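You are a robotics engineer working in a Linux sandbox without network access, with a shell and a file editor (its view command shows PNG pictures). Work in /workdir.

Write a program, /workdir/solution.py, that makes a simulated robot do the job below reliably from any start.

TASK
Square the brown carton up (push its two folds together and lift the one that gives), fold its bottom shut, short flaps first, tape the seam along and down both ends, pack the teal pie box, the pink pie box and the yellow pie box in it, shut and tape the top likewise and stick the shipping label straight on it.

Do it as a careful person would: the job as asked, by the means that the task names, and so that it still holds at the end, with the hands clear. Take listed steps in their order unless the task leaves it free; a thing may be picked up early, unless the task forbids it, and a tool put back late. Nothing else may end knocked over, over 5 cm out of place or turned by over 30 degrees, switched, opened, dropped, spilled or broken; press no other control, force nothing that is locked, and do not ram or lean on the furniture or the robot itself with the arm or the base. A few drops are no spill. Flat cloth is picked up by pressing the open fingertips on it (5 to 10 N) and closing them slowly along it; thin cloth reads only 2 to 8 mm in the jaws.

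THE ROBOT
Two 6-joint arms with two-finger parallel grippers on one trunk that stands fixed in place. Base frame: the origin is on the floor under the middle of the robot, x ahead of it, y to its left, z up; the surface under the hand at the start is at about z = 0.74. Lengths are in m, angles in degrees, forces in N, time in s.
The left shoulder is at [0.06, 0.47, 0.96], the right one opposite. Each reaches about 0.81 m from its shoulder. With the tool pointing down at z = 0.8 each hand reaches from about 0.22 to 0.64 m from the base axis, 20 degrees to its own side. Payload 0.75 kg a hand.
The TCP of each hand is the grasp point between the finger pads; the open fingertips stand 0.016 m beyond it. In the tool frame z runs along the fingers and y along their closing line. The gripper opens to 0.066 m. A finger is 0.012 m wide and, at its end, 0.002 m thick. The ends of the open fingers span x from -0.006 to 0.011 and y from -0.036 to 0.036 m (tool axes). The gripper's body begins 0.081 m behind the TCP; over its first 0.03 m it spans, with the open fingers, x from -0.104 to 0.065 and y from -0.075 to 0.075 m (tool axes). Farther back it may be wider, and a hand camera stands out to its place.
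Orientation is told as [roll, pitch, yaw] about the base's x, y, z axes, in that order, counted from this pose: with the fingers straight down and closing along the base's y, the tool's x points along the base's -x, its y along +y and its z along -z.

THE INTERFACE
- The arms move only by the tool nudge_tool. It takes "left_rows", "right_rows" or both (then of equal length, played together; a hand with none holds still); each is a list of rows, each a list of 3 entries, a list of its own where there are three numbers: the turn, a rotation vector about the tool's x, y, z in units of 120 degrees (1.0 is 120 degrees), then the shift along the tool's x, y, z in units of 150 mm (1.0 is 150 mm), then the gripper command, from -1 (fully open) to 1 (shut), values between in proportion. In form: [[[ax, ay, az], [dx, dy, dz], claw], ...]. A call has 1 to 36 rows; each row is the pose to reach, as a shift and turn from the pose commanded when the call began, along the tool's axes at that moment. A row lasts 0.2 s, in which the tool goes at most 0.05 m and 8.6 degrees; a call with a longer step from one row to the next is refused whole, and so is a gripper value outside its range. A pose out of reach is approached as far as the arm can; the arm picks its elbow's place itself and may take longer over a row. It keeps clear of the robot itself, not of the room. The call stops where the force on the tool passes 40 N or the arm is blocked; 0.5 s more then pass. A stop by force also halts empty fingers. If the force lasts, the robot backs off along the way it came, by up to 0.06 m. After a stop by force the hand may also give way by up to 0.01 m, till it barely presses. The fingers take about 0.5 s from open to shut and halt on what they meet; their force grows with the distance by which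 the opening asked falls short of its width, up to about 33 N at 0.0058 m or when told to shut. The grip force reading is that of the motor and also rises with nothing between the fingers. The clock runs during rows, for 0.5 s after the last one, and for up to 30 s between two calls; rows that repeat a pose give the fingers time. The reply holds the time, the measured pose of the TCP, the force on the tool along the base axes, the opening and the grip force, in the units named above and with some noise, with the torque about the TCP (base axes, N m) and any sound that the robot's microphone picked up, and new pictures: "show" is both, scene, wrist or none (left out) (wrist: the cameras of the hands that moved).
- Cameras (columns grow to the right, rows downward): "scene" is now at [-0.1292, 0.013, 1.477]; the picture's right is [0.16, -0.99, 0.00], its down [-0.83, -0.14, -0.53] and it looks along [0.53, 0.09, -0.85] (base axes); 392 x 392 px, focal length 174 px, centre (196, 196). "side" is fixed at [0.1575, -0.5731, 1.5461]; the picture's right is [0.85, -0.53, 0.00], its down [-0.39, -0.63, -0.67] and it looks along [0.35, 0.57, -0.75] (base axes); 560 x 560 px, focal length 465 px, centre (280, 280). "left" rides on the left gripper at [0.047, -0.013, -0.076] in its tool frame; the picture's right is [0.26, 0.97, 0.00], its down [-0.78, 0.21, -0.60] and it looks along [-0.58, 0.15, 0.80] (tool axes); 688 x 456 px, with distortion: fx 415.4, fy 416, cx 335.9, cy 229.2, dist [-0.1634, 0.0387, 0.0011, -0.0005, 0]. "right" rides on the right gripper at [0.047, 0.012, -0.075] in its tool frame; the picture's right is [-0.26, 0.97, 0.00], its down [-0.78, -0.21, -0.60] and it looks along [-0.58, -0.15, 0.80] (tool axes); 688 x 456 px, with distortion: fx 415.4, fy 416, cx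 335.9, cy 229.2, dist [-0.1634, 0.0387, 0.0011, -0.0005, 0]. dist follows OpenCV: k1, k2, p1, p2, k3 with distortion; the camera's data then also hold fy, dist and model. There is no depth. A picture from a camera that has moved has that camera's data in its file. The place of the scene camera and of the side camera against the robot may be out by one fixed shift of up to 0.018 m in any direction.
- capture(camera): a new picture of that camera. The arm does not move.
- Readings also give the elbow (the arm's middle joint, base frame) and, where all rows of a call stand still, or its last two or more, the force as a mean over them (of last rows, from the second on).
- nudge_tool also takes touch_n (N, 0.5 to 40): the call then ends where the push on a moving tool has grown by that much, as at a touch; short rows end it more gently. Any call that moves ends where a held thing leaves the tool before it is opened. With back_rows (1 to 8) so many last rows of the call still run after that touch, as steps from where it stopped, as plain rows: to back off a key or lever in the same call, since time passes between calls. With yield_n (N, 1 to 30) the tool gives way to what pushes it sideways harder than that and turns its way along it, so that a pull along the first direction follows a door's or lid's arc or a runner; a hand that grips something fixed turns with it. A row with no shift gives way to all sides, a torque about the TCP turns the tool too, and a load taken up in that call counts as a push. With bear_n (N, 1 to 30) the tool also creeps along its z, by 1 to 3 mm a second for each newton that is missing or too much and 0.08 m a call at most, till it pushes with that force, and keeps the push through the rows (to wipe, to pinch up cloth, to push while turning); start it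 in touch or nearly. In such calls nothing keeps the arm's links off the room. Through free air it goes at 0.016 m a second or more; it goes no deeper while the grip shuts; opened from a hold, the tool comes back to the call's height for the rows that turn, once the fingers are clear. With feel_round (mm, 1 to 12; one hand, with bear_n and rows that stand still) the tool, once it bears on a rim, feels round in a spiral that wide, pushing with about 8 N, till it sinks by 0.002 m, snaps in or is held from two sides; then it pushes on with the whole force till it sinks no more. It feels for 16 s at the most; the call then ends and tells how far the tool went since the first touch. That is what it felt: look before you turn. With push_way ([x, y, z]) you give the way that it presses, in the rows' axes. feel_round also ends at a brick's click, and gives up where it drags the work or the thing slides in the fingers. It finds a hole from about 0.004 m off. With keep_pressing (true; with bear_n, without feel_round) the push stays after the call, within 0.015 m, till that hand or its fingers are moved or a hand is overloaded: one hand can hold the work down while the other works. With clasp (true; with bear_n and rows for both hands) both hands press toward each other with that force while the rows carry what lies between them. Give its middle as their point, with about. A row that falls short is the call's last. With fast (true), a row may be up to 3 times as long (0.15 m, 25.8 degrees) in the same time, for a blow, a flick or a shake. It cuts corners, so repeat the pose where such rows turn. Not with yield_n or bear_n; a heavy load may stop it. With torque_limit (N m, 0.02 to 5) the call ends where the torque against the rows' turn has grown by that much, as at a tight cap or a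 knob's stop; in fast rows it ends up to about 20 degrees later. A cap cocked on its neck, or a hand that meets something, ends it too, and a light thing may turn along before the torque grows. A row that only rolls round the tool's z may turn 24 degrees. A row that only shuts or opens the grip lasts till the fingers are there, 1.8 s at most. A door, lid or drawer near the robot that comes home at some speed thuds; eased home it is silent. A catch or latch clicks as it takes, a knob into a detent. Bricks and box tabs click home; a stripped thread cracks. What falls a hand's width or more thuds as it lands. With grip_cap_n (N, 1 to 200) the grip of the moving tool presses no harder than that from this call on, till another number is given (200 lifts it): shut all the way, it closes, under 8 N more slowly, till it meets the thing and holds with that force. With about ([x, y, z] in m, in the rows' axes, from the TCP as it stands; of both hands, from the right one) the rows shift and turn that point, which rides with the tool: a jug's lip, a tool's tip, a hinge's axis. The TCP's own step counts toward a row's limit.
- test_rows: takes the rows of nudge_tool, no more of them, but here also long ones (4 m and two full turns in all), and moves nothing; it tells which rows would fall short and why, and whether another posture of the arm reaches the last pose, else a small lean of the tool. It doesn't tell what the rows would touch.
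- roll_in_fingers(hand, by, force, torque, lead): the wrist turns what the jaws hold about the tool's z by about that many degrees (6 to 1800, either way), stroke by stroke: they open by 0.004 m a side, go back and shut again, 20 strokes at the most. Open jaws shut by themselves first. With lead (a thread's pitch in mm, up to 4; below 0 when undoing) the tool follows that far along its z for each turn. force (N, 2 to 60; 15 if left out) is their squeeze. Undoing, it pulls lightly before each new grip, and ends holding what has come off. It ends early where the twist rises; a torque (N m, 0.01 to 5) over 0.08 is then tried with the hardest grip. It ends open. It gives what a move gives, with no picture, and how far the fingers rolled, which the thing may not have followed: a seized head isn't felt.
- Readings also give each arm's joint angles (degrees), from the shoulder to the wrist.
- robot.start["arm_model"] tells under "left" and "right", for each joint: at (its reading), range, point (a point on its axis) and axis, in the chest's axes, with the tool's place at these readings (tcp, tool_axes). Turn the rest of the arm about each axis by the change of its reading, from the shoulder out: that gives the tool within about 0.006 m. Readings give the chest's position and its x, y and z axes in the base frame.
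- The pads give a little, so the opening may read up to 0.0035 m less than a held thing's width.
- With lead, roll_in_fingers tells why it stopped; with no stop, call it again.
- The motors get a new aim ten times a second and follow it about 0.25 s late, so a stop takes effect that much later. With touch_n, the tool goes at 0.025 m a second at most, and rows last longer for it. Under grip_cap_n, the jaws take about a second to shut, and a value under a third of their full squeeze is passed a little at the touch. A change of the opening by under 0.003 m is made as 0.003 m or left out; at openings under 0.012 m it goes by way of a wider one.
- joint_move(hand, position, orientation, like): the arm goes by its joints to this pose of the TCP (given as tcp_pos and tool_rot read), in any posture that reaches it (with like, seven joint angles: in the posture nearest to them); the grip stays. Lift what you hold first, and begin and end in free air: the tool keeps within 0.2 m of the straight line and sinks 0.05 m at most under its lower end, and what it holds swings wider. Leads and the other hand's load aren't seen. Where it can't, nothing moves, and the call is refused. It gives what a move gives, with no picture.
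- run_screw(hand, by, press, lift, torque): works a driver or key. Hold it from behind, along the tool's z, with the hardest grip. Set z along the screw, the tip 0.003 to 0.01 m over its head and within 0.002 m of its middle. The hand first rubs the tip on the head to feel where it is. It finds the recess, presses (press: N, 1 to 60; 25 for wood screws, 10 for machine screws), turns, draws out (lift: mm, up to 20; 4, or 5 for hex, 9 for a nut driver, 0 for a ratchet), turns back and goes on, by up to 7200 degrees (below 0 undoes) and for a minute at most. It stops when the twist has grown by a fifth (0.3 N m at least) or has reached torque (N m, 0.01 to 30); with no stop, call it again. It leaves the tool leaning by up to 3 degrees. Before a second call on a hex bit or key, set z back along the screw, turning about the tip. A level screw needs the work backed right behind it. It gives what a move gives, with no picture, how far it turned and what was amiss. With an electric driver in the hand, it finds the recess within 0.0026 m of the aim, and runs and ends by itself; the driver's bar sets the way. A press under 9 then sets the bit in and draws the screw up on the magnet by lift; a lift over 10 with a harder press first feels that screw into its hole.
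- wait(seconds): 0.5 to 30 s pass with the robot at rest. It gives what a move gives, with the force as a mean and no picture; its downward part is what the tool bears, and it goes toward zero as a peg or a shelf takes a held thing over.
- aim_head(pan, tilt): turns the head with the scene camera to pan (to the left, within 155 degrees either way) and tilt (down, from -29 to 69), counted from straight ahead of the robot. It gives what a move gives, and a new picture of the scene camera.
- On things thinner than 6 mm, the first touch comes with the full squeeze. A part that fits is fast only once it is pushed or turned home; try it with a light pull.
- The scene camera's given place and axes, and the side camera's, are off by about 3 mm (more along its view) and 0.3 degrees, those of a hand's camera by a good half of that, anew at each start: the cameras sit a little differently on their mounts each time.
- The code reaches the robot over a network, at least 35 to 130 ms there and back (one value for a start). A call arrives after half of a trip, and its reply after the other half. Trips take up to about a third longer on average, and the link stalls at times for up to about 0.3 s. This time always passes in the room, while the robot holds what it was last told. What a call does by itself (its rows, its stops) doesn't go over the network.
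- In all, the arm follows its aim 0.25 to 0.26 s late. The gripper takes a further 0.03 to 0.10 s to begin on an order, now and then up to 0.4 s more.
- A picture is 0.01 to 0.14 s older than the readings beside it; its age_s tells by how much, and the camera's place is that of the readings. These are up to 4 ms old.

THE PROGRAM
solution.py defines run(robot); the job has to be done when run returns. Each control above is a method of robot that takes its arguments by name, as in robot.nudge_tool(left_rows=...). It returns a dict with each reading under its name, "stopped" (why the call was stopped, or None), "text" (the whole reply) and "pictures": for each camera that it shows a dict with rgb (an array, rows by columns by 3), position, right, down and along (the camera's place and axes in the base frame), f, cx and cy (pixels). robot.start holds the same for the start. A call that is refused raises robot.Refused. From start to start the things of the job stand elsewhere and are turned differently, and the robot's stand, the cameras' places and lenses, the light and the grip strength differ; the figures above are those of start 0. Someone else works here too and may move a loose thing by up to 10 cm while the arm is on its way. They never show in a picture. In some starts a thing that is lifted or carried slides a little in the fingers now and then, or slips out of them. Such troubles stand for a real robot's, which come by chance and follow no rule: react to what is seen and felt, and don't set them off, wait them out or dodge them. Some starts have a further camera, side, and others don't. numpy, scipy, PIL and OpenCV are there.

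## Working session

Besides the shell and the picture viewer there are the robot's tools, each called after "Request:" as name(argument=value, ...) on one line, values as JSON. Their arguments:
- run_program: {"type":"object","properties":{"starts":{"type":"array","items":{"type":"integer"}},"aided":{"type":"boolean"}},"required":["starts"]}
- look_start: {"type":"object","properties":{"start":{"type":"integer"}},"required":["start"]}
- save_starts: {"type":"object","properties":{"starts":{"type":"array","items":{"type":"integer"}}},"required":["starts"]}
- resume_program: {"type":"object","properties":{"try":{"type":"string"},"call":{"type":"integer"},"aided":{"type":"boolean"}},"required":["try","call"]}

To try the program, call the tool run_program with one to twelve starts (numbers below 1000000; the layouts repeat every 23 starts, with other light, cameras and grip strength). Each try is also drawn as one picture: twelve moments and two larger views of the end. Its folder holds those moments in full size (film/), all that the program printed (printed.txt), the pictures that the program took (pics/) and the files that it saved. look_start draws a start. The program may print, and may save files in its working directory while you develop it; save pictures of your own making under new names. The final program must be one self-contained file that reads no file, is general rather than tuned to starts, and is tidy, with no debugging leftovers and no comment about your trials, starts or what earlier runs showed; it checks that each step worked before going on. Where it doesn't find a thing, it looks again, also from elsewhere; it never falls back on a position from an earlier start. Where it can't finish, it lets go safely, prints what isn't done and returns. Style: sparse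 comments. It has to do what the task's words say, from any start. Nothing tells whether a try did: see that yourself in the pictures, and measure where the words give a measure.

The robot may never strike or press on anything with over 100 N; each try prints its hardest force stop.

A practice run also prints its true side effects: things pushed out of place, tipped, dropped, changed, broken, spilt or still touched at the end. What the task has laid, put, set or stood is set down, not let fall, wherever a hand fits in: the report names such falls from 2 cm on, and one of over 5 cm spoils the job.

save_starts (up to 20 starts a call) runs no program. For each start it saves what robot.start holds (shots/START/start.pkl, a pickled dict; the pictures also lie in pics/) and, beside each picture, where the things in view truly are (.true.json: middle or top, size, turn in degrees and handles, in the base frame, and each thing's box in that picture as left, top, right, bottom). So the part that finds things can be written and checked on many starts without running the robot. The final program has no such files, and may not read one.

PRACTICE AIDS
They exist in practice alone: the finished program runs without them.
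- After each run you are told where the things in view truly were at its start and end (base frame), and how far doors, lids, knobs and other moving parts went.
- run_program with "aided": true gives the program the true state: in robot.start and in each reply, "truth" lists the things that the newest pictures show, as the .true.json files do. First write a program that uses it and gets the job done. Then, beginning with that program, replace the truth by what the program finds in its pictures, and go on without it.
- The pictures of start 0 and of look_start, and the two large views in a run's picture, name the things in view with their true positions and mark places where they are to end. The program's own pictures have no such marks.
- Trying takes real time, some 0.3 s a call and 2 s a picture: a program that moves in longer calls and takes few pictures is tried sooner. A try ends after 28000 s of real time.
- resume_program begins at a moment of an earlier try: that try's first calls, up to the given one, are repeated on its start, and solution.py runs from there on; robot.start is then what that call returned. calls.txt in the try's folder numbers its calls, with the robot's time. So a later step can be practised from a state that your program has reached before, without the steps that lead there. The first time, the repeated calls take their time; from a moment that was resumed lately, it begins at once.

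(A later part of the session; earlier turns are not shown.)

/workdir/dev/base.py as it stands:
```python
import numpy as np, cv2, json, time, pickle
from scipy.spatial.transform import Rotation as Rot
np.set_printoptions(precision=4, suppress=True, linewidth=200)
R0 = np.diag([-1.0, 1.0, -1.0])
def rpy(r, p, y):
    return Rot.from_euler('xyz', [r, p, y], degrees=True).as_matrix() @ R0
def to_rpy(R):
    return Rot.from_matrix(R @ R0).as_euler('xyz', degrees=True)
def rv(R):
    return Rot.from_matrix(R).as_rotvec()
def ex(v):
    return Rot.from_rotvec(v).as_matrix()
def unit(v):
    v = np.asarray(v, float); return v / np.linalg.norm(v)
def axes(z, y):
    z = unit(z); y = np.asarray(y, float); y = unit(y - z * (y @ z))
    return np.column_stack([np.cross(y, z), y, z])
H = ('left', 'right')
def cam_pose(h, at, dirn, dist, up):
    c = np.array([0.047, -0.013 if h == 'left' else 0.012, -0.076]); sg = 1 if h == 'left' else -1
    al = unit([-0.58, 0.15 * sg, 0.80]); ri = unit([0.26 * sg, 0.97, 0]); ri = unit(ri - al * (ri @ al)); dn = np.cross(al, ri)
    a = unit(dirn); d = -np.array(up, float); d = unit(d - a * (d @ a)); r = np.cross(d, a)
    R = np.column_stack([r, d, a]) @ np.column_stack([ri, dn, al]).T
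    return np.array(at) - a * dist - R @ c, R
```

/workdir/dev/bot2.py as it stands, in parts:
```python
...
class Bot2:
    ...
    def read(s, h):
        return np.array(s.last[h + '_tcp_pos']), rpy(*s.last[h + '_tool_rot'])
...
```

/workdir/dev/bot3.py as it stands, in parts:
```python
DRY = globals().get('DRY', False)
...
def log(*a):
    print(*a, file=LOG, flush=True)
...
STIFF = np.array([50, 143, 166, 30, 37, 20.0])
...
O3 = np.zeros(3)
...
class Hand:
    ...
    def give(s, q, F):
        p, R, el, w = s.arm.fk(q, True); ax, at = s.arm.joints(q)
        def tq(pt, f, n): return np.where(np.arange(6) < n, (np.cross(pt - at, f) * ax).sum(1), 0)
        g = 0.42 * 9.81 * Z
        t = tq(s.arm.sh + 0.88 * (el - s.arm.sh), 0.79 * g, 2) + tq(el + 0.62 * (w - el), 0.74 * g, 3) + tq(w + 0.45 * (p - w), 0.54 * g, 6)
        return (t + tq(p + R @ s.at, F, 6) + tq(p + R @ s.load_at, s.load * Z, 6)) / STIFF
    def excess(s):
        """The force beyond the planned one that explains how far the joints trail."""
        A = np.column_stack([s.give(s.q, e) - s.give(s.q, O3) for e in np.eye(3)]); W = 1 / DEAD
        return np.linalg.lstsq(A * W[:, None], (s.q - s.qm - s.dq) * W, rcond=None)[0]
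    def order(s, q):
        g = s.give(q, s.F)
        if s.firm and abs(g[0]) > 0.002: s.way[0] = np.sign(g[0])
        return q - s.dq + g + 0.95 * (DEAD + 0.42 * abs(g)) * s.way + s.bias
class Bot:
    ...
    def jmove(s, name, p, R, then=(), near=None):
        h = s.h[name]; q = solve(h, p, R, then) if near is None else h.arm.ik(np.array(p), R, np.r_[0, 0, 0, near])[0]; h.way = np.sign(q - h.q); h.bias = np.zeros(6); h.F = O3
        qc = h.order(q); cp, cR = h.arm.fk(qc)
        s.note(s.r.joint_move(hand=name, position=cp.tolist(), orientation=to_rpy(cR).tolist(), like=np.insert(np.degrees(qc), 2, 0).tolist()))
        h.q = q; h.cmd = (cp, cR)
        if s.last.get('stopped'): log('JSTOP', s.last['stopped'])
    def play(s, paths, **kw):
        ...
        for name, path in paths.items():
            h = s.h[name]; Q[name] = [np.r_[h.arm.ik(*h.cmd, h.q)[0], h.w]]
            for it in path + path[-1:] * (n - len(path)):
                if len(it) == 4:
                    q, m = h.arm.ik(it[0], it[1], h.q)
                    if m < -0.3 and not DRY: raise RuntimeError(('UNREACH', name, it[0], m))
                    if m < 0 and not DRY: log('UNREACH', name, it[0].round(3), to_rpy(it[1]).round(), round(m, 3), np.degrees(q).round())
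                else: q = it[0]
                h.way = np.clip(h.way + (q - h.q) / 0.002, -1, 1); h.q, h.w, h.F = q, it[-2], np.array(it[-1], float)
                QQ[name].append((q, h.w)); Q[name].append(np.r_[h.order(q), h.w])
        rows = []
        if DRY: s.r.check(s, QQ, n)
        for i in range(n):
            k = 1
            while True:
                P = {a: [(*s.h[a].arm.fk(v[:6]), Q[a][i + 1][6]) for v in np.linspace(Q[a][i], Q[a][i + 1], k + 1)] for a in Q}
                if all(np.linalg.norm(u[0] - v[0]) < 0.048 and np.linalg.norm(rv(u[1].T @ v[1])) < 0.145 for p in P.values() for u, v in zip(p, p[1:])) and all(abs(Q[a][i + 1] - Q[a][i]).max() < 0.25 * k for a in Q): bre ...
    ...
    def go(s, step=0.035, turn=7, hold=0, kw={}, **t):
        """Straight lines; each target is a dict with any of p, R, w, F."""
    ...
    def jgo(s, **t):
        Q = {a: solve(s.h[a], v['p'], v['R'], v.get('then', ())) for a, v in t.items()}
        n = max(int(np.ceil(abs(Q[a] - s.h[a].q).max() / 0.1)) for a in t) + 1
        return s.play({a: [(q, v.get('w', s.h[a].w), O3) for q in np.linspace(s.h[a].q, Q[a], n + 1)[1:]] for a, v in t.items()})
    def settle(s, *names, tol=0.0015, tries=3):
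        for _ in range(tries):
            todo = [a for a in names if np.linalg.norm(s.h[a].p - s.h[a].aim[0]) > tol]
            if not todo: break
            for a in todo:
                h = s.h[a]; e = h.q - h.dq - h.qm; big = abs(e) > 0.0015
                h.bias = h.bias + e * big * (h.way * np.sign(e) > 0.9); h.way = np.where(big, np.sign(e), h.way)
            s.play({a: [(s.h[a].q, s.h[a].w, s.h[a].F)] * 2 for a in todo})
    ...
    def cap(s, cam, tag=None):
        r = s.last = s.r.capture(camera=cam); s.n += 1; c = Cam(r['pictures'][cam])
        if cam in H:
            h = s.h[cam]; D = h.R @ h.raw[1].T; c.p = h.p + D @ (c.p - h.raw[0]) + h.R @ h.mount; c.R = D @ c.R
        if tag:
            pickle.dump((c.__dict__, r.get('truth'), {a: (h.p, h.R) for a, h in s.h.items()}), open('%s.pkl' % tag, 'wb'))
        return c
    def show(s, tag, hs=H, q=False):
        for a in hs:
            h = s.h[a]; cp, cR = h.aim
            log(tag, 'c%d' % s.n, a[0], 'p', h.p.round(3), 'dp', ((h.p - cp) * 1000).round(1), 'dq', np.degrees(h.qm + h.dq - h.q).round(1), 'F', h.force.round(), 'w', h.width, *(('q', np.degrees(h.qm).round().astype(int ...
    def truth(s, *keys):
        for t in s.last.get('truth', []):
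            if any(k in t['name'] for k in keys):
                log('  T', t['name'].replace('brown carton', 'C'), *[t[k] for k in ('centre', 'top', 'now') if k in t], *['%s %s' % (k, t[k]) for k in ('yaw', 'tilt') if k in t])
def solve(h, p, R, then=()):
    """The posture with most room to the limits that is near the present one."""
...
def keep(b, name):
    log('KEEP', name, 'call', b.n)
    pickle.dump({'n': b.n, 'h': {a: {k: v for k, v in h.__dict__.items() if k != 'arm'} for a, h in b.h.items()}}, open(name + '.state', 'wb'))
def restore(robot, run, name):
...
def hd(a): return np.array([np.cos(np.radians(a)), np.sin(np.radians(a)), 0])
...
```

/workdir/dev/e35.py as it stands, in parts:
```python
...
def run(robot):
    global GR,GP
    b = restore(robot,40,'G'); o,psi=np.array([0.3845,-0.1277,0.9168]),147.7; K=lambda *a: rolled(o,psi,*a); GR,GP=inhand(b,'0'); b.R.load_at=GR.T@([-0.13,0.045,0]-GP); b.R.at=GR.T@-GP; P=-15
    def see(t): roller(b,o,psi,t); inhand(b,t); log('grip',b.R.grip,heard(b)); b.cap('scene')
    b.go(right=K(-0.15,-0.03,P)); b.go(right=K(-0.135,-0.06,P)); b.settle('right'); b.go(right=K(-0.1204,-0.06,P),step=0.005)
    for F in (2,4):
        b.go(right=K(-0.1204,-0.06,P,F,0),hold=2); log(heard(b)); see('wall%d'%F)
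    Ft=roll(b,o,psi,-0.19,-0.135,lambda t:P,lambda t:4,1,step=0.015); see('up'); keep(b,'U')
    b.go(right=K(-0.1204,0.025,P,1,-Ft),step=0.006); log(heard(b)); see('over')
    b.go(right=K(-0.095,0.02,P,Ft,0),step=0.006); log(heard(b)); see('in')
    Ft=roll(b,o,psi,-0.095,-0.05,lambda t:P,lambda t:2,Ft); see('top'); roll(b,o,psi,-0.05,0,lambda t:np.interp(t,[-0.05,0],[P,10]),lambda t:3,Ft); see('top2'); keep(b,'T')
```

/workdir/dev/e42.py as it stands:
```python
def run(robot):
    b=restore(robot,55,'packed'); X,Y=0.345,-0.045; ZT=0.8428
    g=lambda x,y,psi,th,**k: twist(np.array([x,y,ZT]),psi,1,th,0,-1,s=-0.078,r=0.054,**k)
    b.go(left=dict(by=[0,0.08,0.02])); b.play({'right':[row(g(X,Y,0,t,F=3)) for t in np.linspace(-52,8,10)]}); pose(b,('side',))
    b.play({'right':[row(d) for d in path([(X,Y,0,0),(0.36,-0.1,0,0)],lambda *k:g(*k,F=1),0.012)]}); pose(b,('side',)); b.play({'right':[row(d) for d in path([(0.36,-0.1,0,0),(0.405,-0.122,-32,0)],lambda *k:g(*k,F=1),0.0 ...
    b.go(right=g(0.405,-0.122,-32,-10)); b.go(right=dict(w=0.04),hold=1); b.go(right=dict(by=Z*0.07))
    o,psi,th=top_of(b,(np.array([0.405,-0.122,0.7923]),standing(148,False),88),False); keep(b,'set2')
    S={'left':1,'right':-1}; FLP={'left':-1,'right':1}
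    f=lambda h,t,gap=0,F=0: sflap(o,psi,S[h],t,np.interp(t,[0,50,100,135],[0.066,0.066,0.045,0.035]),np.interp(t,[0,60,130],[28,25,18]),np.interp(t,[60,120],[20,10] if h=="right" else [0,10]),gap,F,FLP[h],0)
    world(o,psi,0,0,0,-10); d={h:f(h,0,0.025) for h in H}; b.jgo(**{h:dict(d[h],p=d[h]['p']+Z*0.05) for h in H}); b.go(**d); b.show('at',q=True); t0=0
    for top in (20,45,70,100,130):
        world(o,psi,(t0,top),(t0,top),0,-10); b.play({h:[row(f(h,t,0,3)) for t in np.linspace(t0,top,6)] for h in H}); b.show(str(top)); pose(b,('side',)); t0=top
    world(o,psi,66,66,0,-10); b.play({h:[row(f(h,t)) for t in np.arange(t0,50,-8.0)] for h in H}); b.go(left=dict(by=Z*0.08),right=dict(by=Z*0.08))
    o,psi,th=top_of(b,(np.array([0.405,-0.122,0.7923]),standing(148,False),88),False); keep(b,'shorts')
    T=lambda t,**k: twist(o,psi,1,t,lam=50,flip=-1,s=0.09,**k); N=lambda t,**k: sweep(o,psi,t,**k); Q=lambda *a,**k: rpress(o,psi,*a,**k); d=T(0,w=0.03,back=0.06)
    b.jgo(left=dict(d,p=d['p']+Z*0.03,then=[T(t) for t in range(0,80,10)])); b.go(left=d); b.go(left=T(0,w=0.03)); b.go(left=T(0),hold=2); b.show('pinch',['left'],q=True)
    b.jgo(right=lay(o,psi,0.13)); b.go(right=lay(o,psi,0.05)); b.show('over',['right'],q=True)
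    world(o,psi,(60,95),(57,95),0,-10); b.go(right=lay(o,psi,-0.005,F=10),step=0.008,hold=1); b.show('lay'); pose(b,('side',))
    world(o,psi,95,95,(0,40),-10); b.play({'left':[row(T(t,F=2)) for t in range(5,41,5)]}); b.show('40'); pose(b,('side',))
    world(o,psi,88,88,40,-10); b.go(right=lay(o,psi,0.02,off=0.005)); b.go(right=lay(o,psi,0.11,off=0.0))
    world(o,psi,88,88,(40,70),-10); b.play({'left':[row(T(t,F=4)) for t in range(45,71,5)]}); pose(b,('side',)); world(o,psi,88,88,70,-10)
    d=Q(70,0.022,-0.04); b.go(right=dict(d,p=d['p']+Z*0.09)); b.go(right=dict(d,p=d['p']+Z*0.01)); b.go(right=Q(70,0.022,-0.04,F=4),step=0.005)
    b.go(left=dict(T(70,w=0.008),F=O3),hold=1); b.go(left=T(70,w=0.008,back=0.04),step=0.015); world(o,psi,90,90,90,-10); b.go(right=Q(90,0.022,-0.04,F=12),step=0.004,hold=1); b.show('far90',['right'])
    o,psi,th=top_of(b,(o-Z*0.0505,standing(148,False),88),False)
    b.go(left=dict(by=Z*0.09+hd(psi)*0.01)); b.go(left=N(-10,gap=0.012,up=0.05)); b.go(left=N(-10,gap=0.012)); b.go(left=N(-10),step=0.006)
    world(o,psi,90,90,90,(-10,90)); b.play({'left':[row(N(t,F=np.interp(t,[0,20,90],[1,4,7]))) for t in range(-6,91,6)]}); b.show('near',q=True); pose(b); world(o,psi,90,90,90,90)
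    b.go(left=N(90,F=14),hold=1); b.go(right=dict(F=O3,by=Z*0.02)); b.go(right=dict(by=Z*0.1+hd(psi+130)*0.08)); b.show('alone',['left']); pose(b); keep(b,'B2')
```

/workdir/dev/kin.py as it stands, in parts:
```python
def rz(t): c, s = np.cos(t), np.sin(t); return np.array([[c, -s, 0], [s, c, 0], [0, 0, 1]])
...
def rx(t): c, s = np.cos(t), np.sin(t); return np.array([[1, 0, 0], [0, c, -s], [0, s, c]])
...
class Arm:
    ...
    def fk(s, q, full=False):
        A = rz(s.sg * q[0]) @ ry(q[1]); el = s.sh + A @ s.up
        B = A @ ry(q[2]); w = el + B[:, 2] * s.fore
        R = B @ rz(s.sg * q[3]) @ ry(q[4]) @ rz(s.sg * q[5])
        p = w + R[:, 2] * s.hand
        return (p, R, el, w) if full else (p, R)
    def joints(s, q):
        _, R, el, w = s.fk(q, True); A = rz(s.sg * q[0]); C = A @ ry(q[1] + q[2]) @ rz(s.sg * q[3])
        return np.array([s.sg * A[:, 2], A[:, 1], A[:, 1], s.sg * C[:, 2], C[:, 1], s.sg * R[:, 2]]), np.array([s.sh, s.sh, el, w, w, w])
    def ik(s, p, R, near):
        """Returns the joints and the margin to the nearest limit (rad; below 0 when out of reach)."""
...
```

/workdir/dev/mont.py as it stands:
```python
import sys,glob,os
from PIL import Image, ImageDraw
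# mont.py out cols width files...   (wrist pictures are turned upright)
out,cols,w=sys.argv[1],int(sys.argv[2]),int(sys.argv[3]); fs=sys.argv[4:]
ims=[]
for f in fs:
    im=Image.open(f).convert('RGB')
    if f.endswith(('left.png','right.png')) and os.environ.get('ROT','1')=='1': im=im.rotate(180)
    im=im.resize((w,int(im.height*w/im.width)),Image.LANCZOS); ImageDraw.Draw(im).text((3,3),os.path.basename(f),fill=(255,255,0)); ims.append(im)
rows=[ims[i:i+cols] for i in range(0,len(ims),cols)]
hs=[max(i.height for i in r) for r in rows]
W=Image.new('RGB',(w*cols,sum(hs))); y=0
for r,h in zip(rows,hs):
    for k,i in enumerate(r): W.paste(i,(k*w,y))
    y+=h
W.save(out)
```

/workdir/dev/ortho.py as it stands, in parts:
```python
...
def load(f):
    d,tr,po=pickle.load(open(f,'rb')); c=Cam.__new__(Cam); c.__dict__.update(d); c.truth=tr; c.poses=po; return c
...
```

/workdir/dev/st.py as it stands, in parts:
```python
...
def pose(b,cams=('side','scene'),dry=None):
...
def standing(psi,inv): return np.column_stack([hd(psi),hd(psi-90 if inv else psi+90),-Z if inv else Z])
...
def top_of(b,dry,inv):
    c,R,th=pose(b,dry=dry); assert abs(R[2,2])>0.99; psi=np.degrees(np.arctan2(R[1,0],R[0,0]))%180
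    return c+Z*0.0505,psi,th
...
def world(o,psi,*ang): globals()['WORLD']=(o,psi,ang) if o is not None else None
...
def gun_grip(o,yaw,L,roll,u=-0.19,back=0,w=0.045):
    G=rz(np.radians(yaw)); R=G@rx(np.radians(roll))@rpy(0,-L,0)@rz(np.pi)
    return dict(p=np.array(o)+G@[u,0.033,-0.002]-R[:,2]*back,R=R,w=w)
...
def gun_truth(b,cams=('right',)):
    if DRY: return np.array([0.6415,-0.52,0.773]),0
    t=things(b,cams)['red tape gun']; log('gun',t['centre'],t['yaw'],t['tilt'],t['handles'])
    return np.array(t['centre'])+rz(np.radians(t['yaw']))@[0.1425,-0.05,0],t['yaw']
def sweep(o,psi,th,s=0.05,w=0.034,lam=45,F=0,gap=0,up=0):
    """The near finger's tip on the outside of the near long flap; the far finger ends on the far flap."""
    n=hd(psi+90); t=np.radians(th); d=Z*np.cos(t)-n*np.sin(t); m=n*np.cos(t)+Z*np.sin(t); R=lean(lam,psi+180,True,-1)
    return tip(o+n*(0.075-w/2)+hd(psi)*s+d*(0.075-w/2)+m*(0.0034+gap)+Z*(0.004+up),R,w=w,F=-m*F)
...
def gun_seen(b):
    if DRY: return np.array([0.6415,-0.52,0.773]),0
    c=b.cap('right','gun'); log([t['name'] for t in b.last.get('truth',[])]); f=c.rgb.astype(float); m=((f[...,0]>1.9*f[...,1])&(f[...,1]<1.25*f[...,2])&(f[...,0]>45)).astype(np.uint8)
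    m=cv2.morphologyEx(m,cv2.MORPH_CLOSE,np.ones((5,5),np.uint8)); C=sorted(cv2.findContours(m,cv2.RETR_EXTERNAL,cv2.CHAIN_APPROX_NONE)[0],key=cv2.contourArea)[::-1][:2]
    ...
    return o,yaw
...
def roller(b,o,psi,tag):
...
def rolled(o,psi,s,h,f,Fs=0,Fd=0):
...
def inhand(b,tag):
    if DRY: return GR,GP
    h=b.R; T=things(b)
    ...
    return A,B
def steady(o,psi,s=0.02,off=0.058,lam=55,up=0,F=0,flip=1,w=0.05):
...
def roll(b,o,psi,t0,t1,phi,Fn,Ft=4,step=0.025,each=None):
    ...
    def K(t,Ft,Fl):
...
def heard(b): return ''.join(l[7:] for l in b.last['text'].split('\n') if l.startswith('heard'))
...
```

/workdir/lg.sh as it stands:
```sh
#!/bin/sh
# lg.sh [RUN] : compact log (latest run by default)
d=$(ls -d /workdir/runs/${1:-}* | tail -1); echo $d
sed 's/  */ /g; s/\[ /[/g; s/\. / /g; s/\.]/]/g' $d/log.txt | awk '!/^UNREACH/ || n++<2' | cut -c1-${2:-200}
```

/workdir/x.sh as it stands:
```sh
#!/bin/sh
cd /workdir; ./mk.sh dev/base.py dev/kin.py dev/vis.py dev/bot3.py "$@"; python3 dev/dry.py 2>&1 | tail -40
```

```bash
cd /workdir; ./lg.sh 056 200 | sed 's/ bbf=90//; s/ fbf=90//; s/ lbf=90//; s/ rbf=90//; s/ res 0.00[0-9]*//' | cut -c1-150
```

```text
/workdir/runs/056_start22
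 pose [0.3441 -0.0399 0.7927] a [1 -0.01 0 ] c [-0 -0 1] th 87.0 ftf=6
 pose [0.3541 -0.0886 0.7941] a [1 0.04 -0 ] c [0 -0.02 1 ] th 87.0
 pose [0.3985 -0.1086 0.7925] a [0.9 -0.44 0 ] c [-0 -0 1] th 87.0
 pose [0.4 -0.112 0.7926] a [0.88 -0.48 0 ] c [-0 -0 1] th 87.0 ftf=-13
KEEP set2 call 434
at c436 l p [0.271 -0.043 0.917] dp [-3.1 1 -3 ] dq [0.2 0.1 0.3 0.4 0.1 -0.2] F [-0 -3 3] w 0.0 q [75 30 79 -24 53 146]
at c436 r p [0.525 -0.188 0.915] dp [1.8 -3 -4.3] dq [-0.5 0.9 -0.6 0.5 0.6 -0.3] F [2 -0 3] w 0.0 q [19 45 54 35 88 -48]
20 c437 l p [0.322 -0.061 0.912] dp [5.7 5.6 -6.6] dq [-0.8 0 1.1 0.3 -0.8 -0.1] F [-8 14 0] w 0.0
20 c437 r p [0.482 -0.162 0.911] dp [0.3 0.1 -6 ] dq [-0.5 0.8 0.3 1.5 -0.1 0.3] F [13 2 1] w 0.0
 pose [0.3974 -0.1141 0.7927] a [0.88 -0.48 -0 ] c [-0 -0 1] th 87.0 ftf=-14 ltf=21 rtf=25
45 c439 l p [0.342 -0.072 0.897] dp [3.3 6.9 -8 ] dq [-0.6 -0.2 1.6 0.1 -0.6 0.2] F [-8 15 0] w 0.0
45 c439 r p [0.46 -0.152 0.897] dp [1.8 -2.5 -6.5] dq [-0.7 0.8 0.3 1.1 -0.2 -0.2] F [14 3 0] w 0.0
 pose [0.3974 -0.1145 0.7927] a [0.88 -0.48 0 ] c [-0 -0 1] th 87.0 ftf=-14 ltf=46 rtf=50
70 c441 l p [0.354 -0.078 0.875] dp [6.8 5.9 -4.3] dq [-0.8 -0.4 1.5 -0.2 -1.1 0.2] F [-5 12 4] w 0.0
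70 c441 r p [0.449 -0.144 0.873] dp [-1.4 1 -5.6] dq [-0 0.6 0.3 0.7 -0.4 -0.5] F [-1 -2 6] w 0.0
 pose [0.3975 -0.1145 0.7927] a [0.87 -0.48 -0 ] c [0 0 1] th 87.0 ftf=-14 ltf=74 rtf=74
100 c443 l p [0.346 -0.076 0.847] dp [4.7 6.1 -5.8] dq [-0.7 -0.1 1.3 0.1 -0.5 -0 ] F [-3 13 3] w 0.0
100 c443 r p [0.453 -0.143 0.846] dp [-3.2 3.5 -5.9] dq [0.5 0.7 -0 0.1 -0.2 -1 ] F [-12 -2 3] w 0.0
 pose [0.3976 -0.1146 0.7927] a [0.88 -0.48 -0 ] c [0 -0 1] th 87.0 ftf=-14 ltf=102 rtf=104
130 c445 l p [0.332 -0.072 0.833] dp [2.4 5.2 -2.3] dq [-0.5 -0.2 0.8 0.4 0.2 0.1] F [2 5 2] w 0.0
130 c445 r p [0.467 -0.15 0.829] dp [-0.6 2 -6.7] dq [0.5 0.7 -0 -0.6 -0.7 -0.9] F [-13 -3 3] w 0.0
 pose [0.3975 -0.1145 0.7926] a [0.88 -0.48 -0 ] c [-0 -0 1] th 87.0 ftf=-14 ltf=131 rtf=129
 pose [0.3974 -0.1146 0.7927] a [0.88 -0.48 0 ] c [-0 -0 1] th 87.0 ftf=-14 ltf=68 rtf=66
KEEP shorts call 450
pinch c455 l p [0.356 -0.003 0.891] dp [0.2 1.4 -6.7] dq [-0.3 0.5 0.3 0 -0.7 -0.1] F [-1 6 1] w 0.0029 q [68 27 100 -70 28 -87]
over c457 r p [0.368 -0.08 0.901] dp [-0.3 -0.2 -5.1] dq [-0 0.5 0.2 0.1 -0.3 0 ] F [1 0 2] w 0.0 q [34 37 79 51 80 -49]
lay c458 l p [0.356 -0.003 0.891] dp [0.3 1.4 -6.8] dq [-0.3 0.5 0.2 0.3 -0.7 -0.4] F [-1 4 -0] w 0.0029
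lay c458 r p [0.376 -0.08 0.835] dp [8.3 -0.1 -16.2] dq [0.1 0.9 0.4 -1.1 -3.9 -4.9] F [0 1 7] w 0.0
 pose [0.3974 -0.1154 0.7927] a [0.87 -0.49 -0 ] c [0 0 1] th 87.0 ftf=-14 ltf=100 rtf=108
40 c460 l p [0.344 -0.027 0.884] dp [5.9 8.4 -2.8] dq [-0.8 -0.4 1.3 0.1 -0.2 1.2] F [-2 11 7] w 0.0046
40 c460 r p [0.378 -0.081 0.835] dp [9.5 -1.4 -16.7] dq [-0.1 0.9 0.4 -1.1 -3.9 -5.2] F [0 -2 6] w 0.0
 pose [0.3983 -0.1166 0.7925] a [0.88 -0.48 -0 ] c [-0 -0 1] th 87.0 btf=32 ftf=-14 ltf=100 rtf=108
 pose [0.3984 -0.1185 0.7926] a [0.88 -0.48 -0 ] c [0 0 1] th 87.0 btf=71 ftf=-14 ltf=88 rtf=89
STOP stopped in row 6 (right hand): the force on the tool passed its limit at 42 N (the readings are from after the stop); the commanded pose is now t
far90 c471 r p [0.447 -0.118 0.868] dp [0 0 0] dq [0 0 0 0 0 0] F [-2 -2 4] w 0.0
 pose [0.3945 -0.1119 0.7964] a [0.87 -0.49 -0.04] c [0.03 -0.02 1 ] th 87.0 btf=86 ftf=-14 ltf=89 rtf=90
STOP stopped in row 3 (left hand): the force on the tool passed its limit at 40 N (the readings are from after the stop); the commanded pose is now th
near c478 l p [0.379 0.1 0.914] dp [38.8 181.4 47.2] dq [0.8 -4.1 20 -30.2 42.7 -29.5] F [2 -9 -5] w 0.0345 q [73 37 97 -81 79 -133]
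near c478 r p [0.449 -0.115 0.879] dp [2.3 2.8 10.9] dq [-0.2 -0.8 -0.5 0.8 0.1 -0.1] F [-1 -1 4] w 0.0 q [32 48 54 27 90 -118]
 pose [0.4048 -0.0823 0.7925] a [0.5 -0.87 -0 ] c [0 -0 1] th 87.0 btf=74 ftf=-14 ltf=88 rtf=89
alone c483 l p [0.39 0.134 0.914] dp [49.9 216.1 47.9] dq [-2 -6.2 25.2 -31.2 43.2 -28.1] F [3 -9 -5] w 0.0345
 pose [0.398 -0.0874 0.7925] a [0.44 -0.9 0 ] c [-0 -0 1] th 87.0 btf=46 ftf=-14 ltf=84 rtf=89
KEEP B2 call 485
```

```bash
cd /workdir
sed -i 's/h.way = np.clip(h.way + (q - h.q) \/ 0.002, -1, 1); h.q/h.bias = h.bias * np.exp(-abs(q - h.q).max() \/ 0.25); h.way = np.clip(h.way + (q - h.q) \/ 0.002, -1, 1); h.q/' dev/bot3.py
python3 - <<'E'
s=open('/workdir/dev/e42.py').read().split('\n')
i=[k for k,l in enumerate(s) if "keep(b,'shorts')" in l][0]
head=["def run(robot):","    global GR,GP","    b=restore(robot,56,'shorts'); b.L.bias=b.R.bias=np.zeros(6)",s[i].replace("; keep(b,'shorts')","").replace("0.405,-0.122","0.3974,-0.1146").replace("148","151")]
body=[l for l in s[i+1:] if l]
body=[l.replace("Q(90,0.022,-0.04,F=12)","Q(90,0.018,-0.04,F=10)").replace("0.022,-0.04","0.018,-0.04").replace("N(-10","N(-14").replace("range(-6,91,6)","range(-12,91,6)").replace("b.show('far90',['right'])","b.show('far90',['right']); log(b.R.excess())") for l in body]
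tail='''    world(None,0); g=(0.6415,-0.52,0.773); yaw=0; T=lambda **k: gun_grip(g,yaw,25,-12,u=-0.183,**k)
    b.go(right=dict(w=0.066)); d=T(back=0.07); b.jmove('right',d['p']+[0.12,0,0.16],d['R'],near=[-0.7,0.4,-2.3]); g,yaw=gun_seen(b); b.go(right=T(back=0.07)); b.go(right=T(),step=0.015,hold=1); b.settle('right'); b.show('at',['right'],q=True); b.cap('right','g0')
    b.go(right=dict(w=0),hold=4,kw=dict(grip_cap_n=200)); b.show('grip',['right']); b.cap('right','g1'); b.R.load=4.5; b.go(right=dict(by=Z*0.2),step=0.015,hold=3); b.show('lift',['right'],q=True); b.cap('right','g2'); inhand(b,'lift')
    GR,GP=rpy(0,-40,0)@rz(np.pi),np.array([-0.19,0.033,-0.002]); b.R.load_at=GR.T@([-0.13,0.045,0]-GP); b.jgo(right=rolled(o,psi,-0.16,0.04,-10)); b.settle('right'); GR,GP=inhand(b,'up'); b.cap('right','g3'); b.cap('scene','g4'); keep(b,'G2')
'''
open('/workdir/dev/e43.py','w').write('\n'.join(head+body)+'\n'+tail)
E
./x.sh dev/st.py dev/e43.py | cut -c1-150 | grep -v "fing/flap"
```

```text
run c457 world(o,psi,(60,95),(57,95),0, | r:rail/flapR -1 r:hous/flapF 5
run c460 world(o,psi,88,88,40,-10); b.g | r:rail/flapF 5
run c466 b.go(left=dict(T(70,w=0.008),F | lbody -3
run c479 b.go(right=dict(w=0.066)); d=T | rgun -51
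run c481 b.go(right=dict(w=0),hold=4,kw | rgun -46
run c483 b.go(right=dict(w=0),hold=4,kw | rgun -32
```

Request:
resume_program(try="056_start22", call=450, aided=true)

```text
start 22: the program ran to its end; ended at 598 s after 53 calls; force stops 1, the hardest at 45 N; side effects: order carton back top is still touched; order carton front top is still touched; order gun is still touched; picture: runs/057_start22/film.png
truly, at the start (base frame, m): brown carton middle [0.465, -0.065, 0.742], turned -90.0 degrees; pie box middle [0.43, 0.125, 0.762], turned 0.0 degrees; brown carton inside top [0.42, -0.065, 0.818], turned -90.0 degrees; pie box middle [0.43, 0.205, 0.762], turned 0.0 degrees; pie box middle [0.43, 0.285, 0.762], turned 0.0 degrees; shipping label middle [0.62, 0.16, 0.815], turned -90.0 degrees; order tray middle [0.43, 0.205, 0.745], turned -90.0 degrees; brown carton left bottom flap middle [0.38, -0.035, 0.748], turned to 0.0 degrees (shut 90.0, open 0.0); brown carton front bottom flap middle [0.376, -0.065, 0.742], turned to 0.0 degrees (shut 90.0, open 0.0); brown carton back bottom flap middle [0.376, -0.215, 0.751], turned to 0.0 degrees (shut 90.0, open 0.0); brown carton left wall middle [0.465, -0.035, 0.748], turned to 2.0 degrees (shut 90.0, open 0.0); brown carton right bottom flap middle [0.38, -0.245, 0.744], turned to -0.0 degrees (shut 90.0, open 0.0); brown carton back wall middle [0.465, -0.215, 0.751], turned to 178.0 degrees (shut 90.0, open 0.0); brown carton right wall middle [0.465, -0.245, 0.744], turned to 2.0 degrees (shut 90.0, open 0.0); label feeder middle [0.646, 0.16, 0.777], turned -90.0 degrees; brown carton left top flap middle [0.55, -0.035, 0.748], turned to 0.0 degrees (shut 90.0, open 0.0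)
truly, at the end (base frame, m): brown carton middle [0.362, -0.184, 0.792], turned 150.0 degrees; pie box middle [0.449, -0.15, 0.765], turned -118.0 degrees; brown carton inside top [0.4, -0.117, 0.748], turned 150.0 degrees; pie box middle [0.339, -0.084, 0.765], turned -120.0 degrees; pie box middle [0.395, -0.119, 0.761], turned -120.0 degrees; shipping label middle [0.62, 0.16, 0.815], turned -90.0 degrees; brown carton right top flap middle [0.338, -0.08, 0.839], turned to 89.7 degrees (shut 90.0, open 0.0); brown carton back top flap middle [0.413, -0.08, 0.844], turned to 89.2 degrees (shut 90.0, open 0.0); red tape gun middle [0.602, -0.224, 1.014], turned 101.0 degrees; brown carton front top flap middle [0.381, -0.15, 0.843], turned to 89.7 degrees (shut 90.0, open 0.0); brown carton right wall middle [0.304, -0.062, 0.792], turned to 87.4 degrees (shut 90.0, open 0.0); brown carton right bottom flap middle [0.338, -0.08, 0.745], turned to 89.7 degrees (shut 90.0, open 0.0); brown carton left top flap middle [0.456, -0.15, 0.839], turned to 89.7 degrees (shut 90.0, open 0.0); brown carton back bottom flap middle [0.413, -0.08, 0.742], turned to 90.0 degrees (shut 90.0, open 0.0); brown carton front bottom flap middle [0.381, -0.15, 0.742], turned to 90.0 degrees (shut 90.0, open 0.0); brown carton left bottom flap middle [0.456, -0.15, 0.745], turned to 89.7 degrees (shut 90.0, open 0.0)
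truly, parts that move: brown carton left bottom flap turns from 90 (shut) to 0 (open) degrees: 0 at the start, 0 to 89.7 on the way, 89.7 at the end; brown carton front bottom flap turns from 90 (shut) to 0 (open) degrees: 0 at the start, 0 to 90 on the way, 90 at the end; brown carton back bottom flap turns from 90 (shut) to 0 (open) degrees: 0 at the start, 0 to 90 on the way, 90 at the end; brown carton left wall turns from 90 (shut) to 0 (open) degrees: 2 at the start, 2 to 87.4 on the way, 87.4 at the end; brown carton right bottom flap turns from 90 (shut) to 0 (open) degrees: -0 at the start, -0 to 89.7 on the way, 89.7 at the end; brown carton back wall turns from 90 (shut) to 0 (open) degrees: 178 at the start, 92.6 to 178 on the way, 92.6 at the end; brown carton right wall turns from 90 (shut) to 0 (open) degrees: 2 at the start, 2 to 87.4 on the way, 87.4 at the end; brown carton left top flap turns from 90 (shut) to 0 (open) degrees: 0 at the start, 0 to 131.2 on the way, 89.7 at the end
```

```bash
cd /workdir; ./lg.sh 057 200 | sed 's/ bbf=90//; s/ fbf=90//; s/ lbf=90//; s/ rbf=90//; s/ res 0.00[0-9]*//' | cut -c1-150
```

```text
/workdir/runs/057_start22
 pose [0.3974 -0.1146 0.7927] a [0.88 -0.48 0 ] c [-0 -0 1] th 87.0 ftf=-14 ltf=68 rtf=66
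pinch c457 l p [0.358 -0.005 0.897] dp [2.6 -1.3 -1.6] dq [-0.3 0.5 -0.7 0.8 -0.2 -0.9] F [-2 4 2] w 0.0029 q [68 27 99 -69 29 -88]
over c459 r p [0.366 -0.077 0.906] dp [-2 2.1 -0.5] dq [0.4 0.4 -0.5 -0.1 0.4 0.3] F [1 0 2] w 0.0 q [34 37 79 51 81 -49]
lay c460 l p [0.359 -0.005 0.897] dp [3.3 -1.1 -1.4] dq [-0.4 0.5 -0.7 0.6 -0.2 -0.7] F [-1 1 2] w 0.0029
lay c460 r p [0.375 -0.077 0.84 ] dp [7.1 1.9 -11.2] dq [0.4 0.3 0.3 -1.3 -3.7 -4.8] F [-2 -1 5] w 0.0
 pose [0.3976 -0.1154 0.7927] a [0.87 -0.49 0 ] c [-0 -0 1] th 87.0 ftf=-14 ltf=91 rtf=104
40 c462 l p [0.346 -0.03 0.888] dp [7.3 5.6 1.7] dq [-0.9 -0.4 0.4 0.1 -0 1.1] F [-1 12 6] w 0.0046
40 c462 r p [0.375 -0.078 0.839] dp [6.9 1.5 -11.8] dq [0.4 0.3 0.4 -1.3 -3.8 -5 ] F [-3 -1 7] w 0.0
 pose [0.3976 -0.1154 0.7927] a [0.87 -0.48 -0 ] c [-0 -0 1] th 87.0 btf=32 ftf=-14 ltf=92 rtf=105
 pose [0.3965 -0.1165 0.7926] a [0.88 -0.48 0 ] c [0 0 1] th 87.0 btf=67 ftf=-14 ltf=87 rtf=89
far90 c473 r p [0.445 -0.125 0.861] dp [-2.2 -2.9 -2.8] dq [-0.4 0.2 0.5 0.7 0.5 -0.3] F [2 -2 20] w 0.0
[0.5355 0.0378 3.9844]
 pose [0.3965 -0.1153 0.7925] a [0.87 -0.49 0 ] c [0 0 1] th 87.0 btf=90 ftf=-14 ltf=90 rtf=90
near c480 l p [0.353 -0.075 0.859] dp [11.2 10.2 -3.6] dq [-1.2 0 0.4 0.4 0.7 -0.2] F [-1 4 15] w 0.0331 q [71 42 76 -50 37 -104]
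near c480 r p [0.446 -0.124 0.861] dp [-1.8 -2.6 -3.1] dq [-0.4 0.2 0.5 0.9 0.3 -0.3] F [4 0 20] w 0.0 q [33 48 57 24 89 -118]
 pose [0.397 -0.1145 0.7922] a [0.87 -0.49 -0 ] c [-0 -0 1] th 87.0 btf=90 ftf=90 ltf=90 rtf=90
STOP stopped in row 3 (left hand): the force on the tool passed its limit at 45 N (the readings are from after the stop); the commanded pose is now th
alone c485 l p [0.353 -0.075 0.86 ] dp [10.8 9.8 -2.8] dq [-1 -0.1 0.8 -0.9 0.5 1.1] F [-0 -0 3] w 0.0333
 pose [0.397 -0.1149 0.7922] a [0.87 -0.49 0 ] c [-0 0 1] th 87.0 btf=90 ftf=90 ltf=90 rtf=90
KEEP B2 call 487
['brown carton', 'pie box', 'brown carton inside', 'pie box', 'pie box', 'shipping label', 'brown carton right top flap', 'brown carton back top flap'
hub [[535.6 -472.8]
 [71.8 71.2]] handle [[409.1 -495.1]
 [21.3 133.8]] 88.4
gun [0.6372 -0.5368 0.773 ] -2.1901099405225697
at c492 r p [0.455 -0.496 0.771] dp [-1 0.4 -0.3] dq [0 -0.1 0.3 -1.5 -0.2 1.4] F [-5 0 4] w 0.0449 q [2 23 130 -75 13 -102]
grip c494 r p [0.457 -0.495 0.772] dp [1.7 1.4 1.5] dq [0.1 -0.2 0.1 -2.5 -0.3 2.8] F [-5 2 10] w 0.0232
lift c496 r p [0.458 -0.497 0.978] dp [2.7 -0.6 7.1] dq [0.1 -0.5 -0.5 -0.7 -0.1 0.6] F [2 -0 -10] w 0.022 q [2 -5 117 -18 44 -164]
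lift c498 GP [-189.5 33.1 -4.7] pitch 48.9 wchk 17.0 tilt 26 w 0.022
up c501 GP [-190.3 33.8 -7.1] pitch 51.8 wchk 17.4 tilt 101 w 0.0217
KEEP G2 call 503
```

```bash
cd /workdir; sed -n '478,484p' runs/057_start22/calls.txt | cut -c1-700
```

```text
478 570.0 s nudge_tool
479 571.0 s nudge_tool
480 575.1 s nudge_tool
481 575.2 s capture
482 575.2 s capture
483 576.8 s nudge_tool
484 577.9 s nudge_tool
```

```bash
cd /workdir; cat > /tmp/f.py <<'E'
import os; os.chdir('/tmp/dry'); DRY=True
exec(''.join(open('/workdir/dev/%s.py'%f).read() for f in('base','kin','vis','bot3','st')))
st=pickle.load(open('/workdir/shots/22/start.pkl','rb')); h=Hand('left',st); o=np.array([.3965,-.1153,.843]); psi=150.6
d=sweep(o,psi,84); q0=h.arm.ik(d['p'],d['R'],np.radians([71,42,76,-50,37,-104]))[0]; d=sweep(o,psi,90); q=h.arm.ik(d['p'],d['R'],q0)[0]; h.way=np.clip((q-q0)/.002,-1,1); print(h.way,np.degrees(q))
ax,at=h.arm.joints(q); p=h.arm.fk(q)[0]; J=np.c_[np.cross(ax,p-at),ax]
qm=q+np.radians([-1.2,0,.4,.4,.7,-.2])-h.dq
for F in (7,9,11,14):
    h.F=-Z*F; e=h.order(q)-qm-h.give(q,O3); print(F,np.degrees(e).round(1),np.linalg.solve(J,e*STIFF).round(1),(h.arm.fk(h.order(q))[0]-h.arm.fk(qm)[0]).round(3))
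E
python3 /tmp/f.py
```

```text
[-0.4858  1.      1.     -1.     -1.      1.    ] [  71.8258   42.0643   75.5641  -51.1358   37.7821 -102.684 ]
7 [ 1.1  2.2  0.9  0.2 -0.6  0.3] [ -1.4  -0.6 -11.4  -1.   -1.5  -0. ] [-0.013 -0.003 -0.013]
9 [ 1.1  2.9  1.3  0.4 -0.6  0.3] [ -1.6  -0.1 -14.5  -1.2  -1.7  -0.1] [-0.014  0.    -0.023]
11 [ 1.1  3.6  1.7  0.6 -0.5  0.3] [ -1.7   0.4 -17.7  -1.4  -2.   -0.1] [-0.016  0.004 -0.033]
14 [ 1.1  4.6  2.2  0.9 -0.4  0.3] [ -2.    1.1 -22.4  -1.7  -2.4  -0.2] [-0.018  0.009 -0.047]
```

```bash
cd /workdir; ls runs/057_start22/pics | tail -9; python3 dev/mont.py /tmp/m.png 3 500 $(ls runs/057_start22/pics/*right.png | tail -5) $(ls runs/057_start22/pics/*scene.png | tail -1)
```

```text
560_right.png
561_side.json
561_side.png
564_side.json
564_side.png
565_right.json
565_right.png
566_scene.json
566_scene.png
```

View /tmp/m.png

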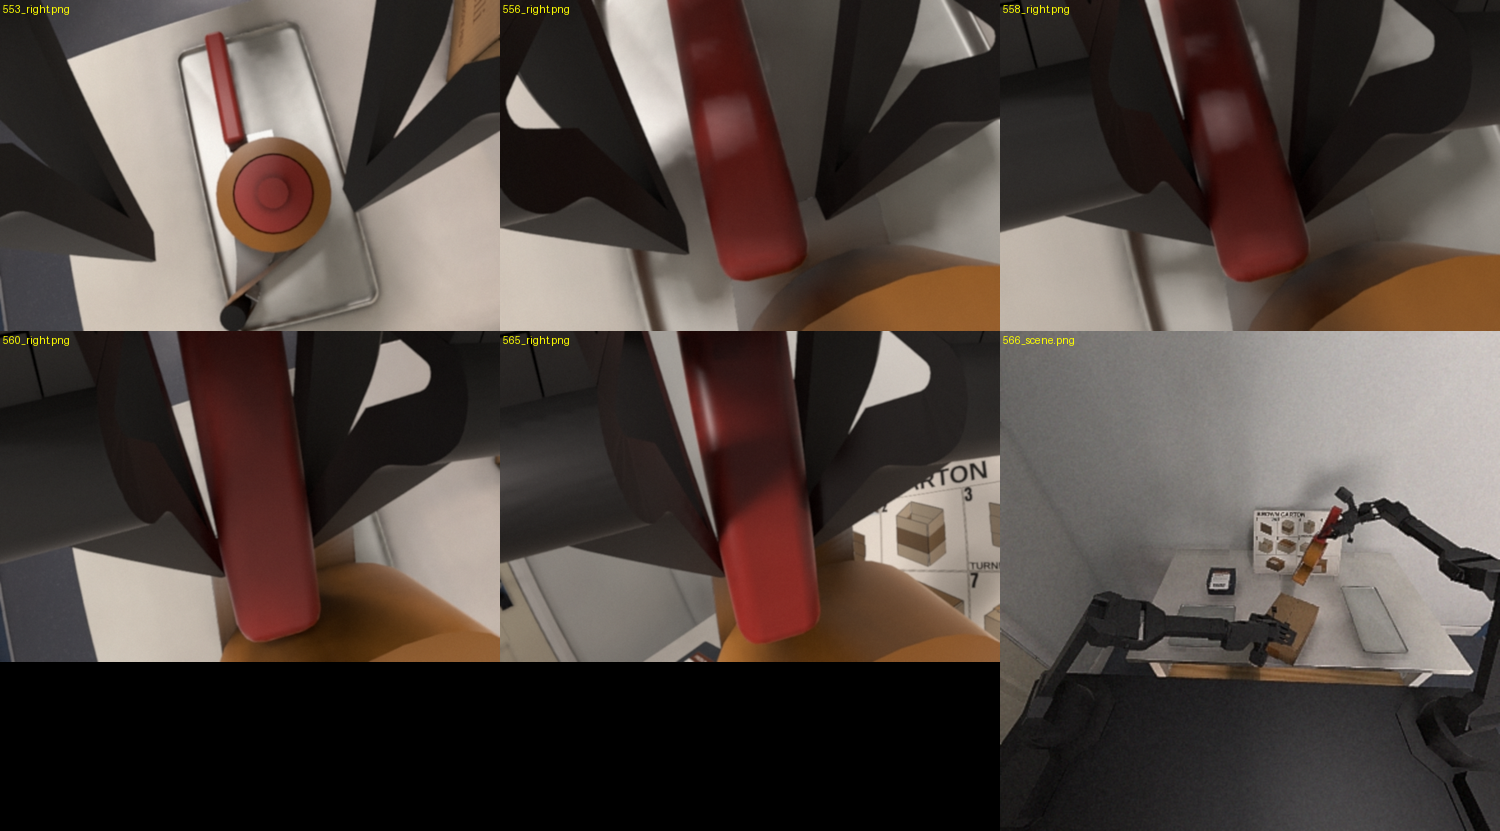

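```bash
cd /workdir; cat >> dev/st.py <<'E'
def aimcam(b,name,at,dirn,dist,up):
    p,R=cam_pose(name,at,dirn,dist,up); return dict(p=p,R=R)
E
cat > dev/e44.py <<'E'
GR,GP=rpy(0,-51.8,0)@rz(np.pi),np.array([-0.1903,0.0338,-0.0071])
def run(robot):
    global GR,GP
    b = restore(robot,57,'G2'); o,psi=np.array([0.3985,-0.1165,0.8428]),150.0; K=lambda *a: rolled(o,psi,*a); GR,GP=inhand(b,'0'); b.R.at=GR.T@-GP; P=-15
    for F in (2,4,6,8,10,8):
        b.go(left=dict(F=-Z*F),hold=1); log('ramp',F,b.L.force,b.L.p.round(4))
    o,psi,th=top_of(b,(o-Z*0.0505,standing(150,False),88),False)
    def see(t): log('H',heard(b)); roller(b,o,psi,t)
    b.go(right=K(-0.08,0.035,P)); b.settle('right'); see('hover'); b.cap('left','h0'); b.cap('right','h1'); b.cap('scene','h2'); inhand(b,'h'); keep(b,'H')
    b.go(right=K(-0.14,0.03,P)); b.go(right=K(-0.135,-0.06,P)); b.settle('right'); b.go(right=K(-0.1204,-0.06,P),step=0.005); b.go(right=K(-0.1204,-0.06,P,4,0),hold=2); see('wall')
    Ft=roll(b,o,psi,-0.19,-0.135,lambda t:P,lambda t:4,1,step=0.02)
    b.go(right=K(-0.1204,0.025,P,1,-Ft),step=0.006); see('over'); b.go(right=K(-0.095,0.02,P,Ft,0),step=0.006); see('in')
    Ft=roll(b,o,psi,-0.095,0,lambda t:np.interp(t,[-0.06,0],[P,10]),lambda t:5,Ft); b.cap('left','h3'); inhand(b,'mid')
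    b.go(left=dict(F=O3)); b.go(left=dict(by=Z*0.025)); S=lambda **k: steady(o,psi,lam=48,s=0.03,**k); b.go(left=S(up=0.03)); b.go(left=S()); b.go(left=S(F=8),hold=1)
    Ft=roll(b,o,psi,0,0.097,lambda t:10,lambda t:5.5,Ft); see('end')
    b.go(right=K(0.1,0.0154,50,1,3),turn=4); see('lean'); b.go(right=K(0.127,0.012,56,1,1),step=0.006,turn=2); see('over'); b.go(right=K(0.127,-0.008,60,0,0),step=0.006,turn=2); see('down'); b.go(right=K(0.1204,-0.01,60,-3,0),step=0.006,hold=1); see('wall')
    Ft=roll(b,o,psi,0.14,0.19,lambda t:60,lambda t:3,1,step=0.02); see('low'); b.cap('scene'); keep(b,'F2')
    for s,h,f in ((0.135,-0.058,55),(0.15,-0.058,40),(0.175,-0.04,30),(0.19,0.0,25),(0.19,0.04,25),(0.16,0.09,20)):
        b.go(right=K(s,h,f),step=0.01,turn=3); log(s,h,f,heard(b))
    b.go(left=dict(F=O3)); b.go(left=dict(by=Z*0.03)); b.go(left=dict(by=Z*0.08+hd(psi-60)*0.12)); inhand(b,'x')
    g=np.array([0.6415,-0.52,0.773]); T=lambda up: dict(p=g+GP+Z*up,R=rx(np.radians(-12))@GR)
    b.go(right=K(0,0.16,10)); b.jgo(right=dict(T(0.15),then=[T(u) for u in (0.1,0.07,0.05,0.03,0)])); b.show('over',['right'],q=True); inhand(b,'y'); b.go(right=T(0.02),step=0.02); b.R.load=0; b.go(right=T(0),step=0.005,hold=1); b.show('down',['right']); inhand(b,'z')
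    b.go(right=dict(w=0.045),hold=2); b.go(right=dict(by=-b.R.R[:,2]*0.08)); b.go(right=dict(by=Z*0.12)); gun_truth(b,('side',)); pose(b)
    d=aimcam(b,'left',[0.58,0.16,0.81],[0.8,0.1,-0.6],0.2,[0,0,-1]); b.jmove('left',d['p'],d['R']); b.go(left=dict(w=0.066),hold=1); b.cap('left','lab'); b.truth('label'); b.cap('scene'); b.cap('side'); keep(b,'D2')
E
./x.sh dev/st.py dev/e44.py | cut -c1-150 | grep -v "fing/flap"
```

```text
run c555 b.go(right=K(0,0.16,10)); b.jg | rsing 8
run c556 b.go(right=K(0,0.16,10)); b.jg | rgun -28
run c557 b.go(right=K(0,0.16,10)); b.jg | rgun -48 rtable -12
run c558 b.go(right=dict(w=0.045),hold= | rtable -12 rgun -52
run c559 b.go(right=dict(w=0.045),hold= | rgun -36
```

```bash
cd /workdir; sed -i 's/R=rx(np.radians(-12))@GR)/R=gun_grip(g,0,28,-12)["R"])/; s/b.go(right=T(0.02),step=0.02); b.R.load=0; b.go(right=T(0),step=0.005,hold=1)/b.go(right=T(0.1),step=0.02); b.R.load=2; b.go(right=T(0.02),step=0.008); b.R.load=0; b.go(right=T(0.003),step=0.005,hold=1)/' dev/e44.py; ./x.sh dev/st.py dev/e44.py | cut -c1-150 | grep -v "fing/flap"
```

```text
run c557 b.go(right=K(0,0.16,10)); b.jg | rgun -31
run c558 b.go(right=K(0,0.16,10)); b.jg | rgun -48
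run c559 b.go(right=dict(w=0.045),hold= | rgun -53
run c560 b.go(right=dict(w=0.045),hold= | rgun -30
```

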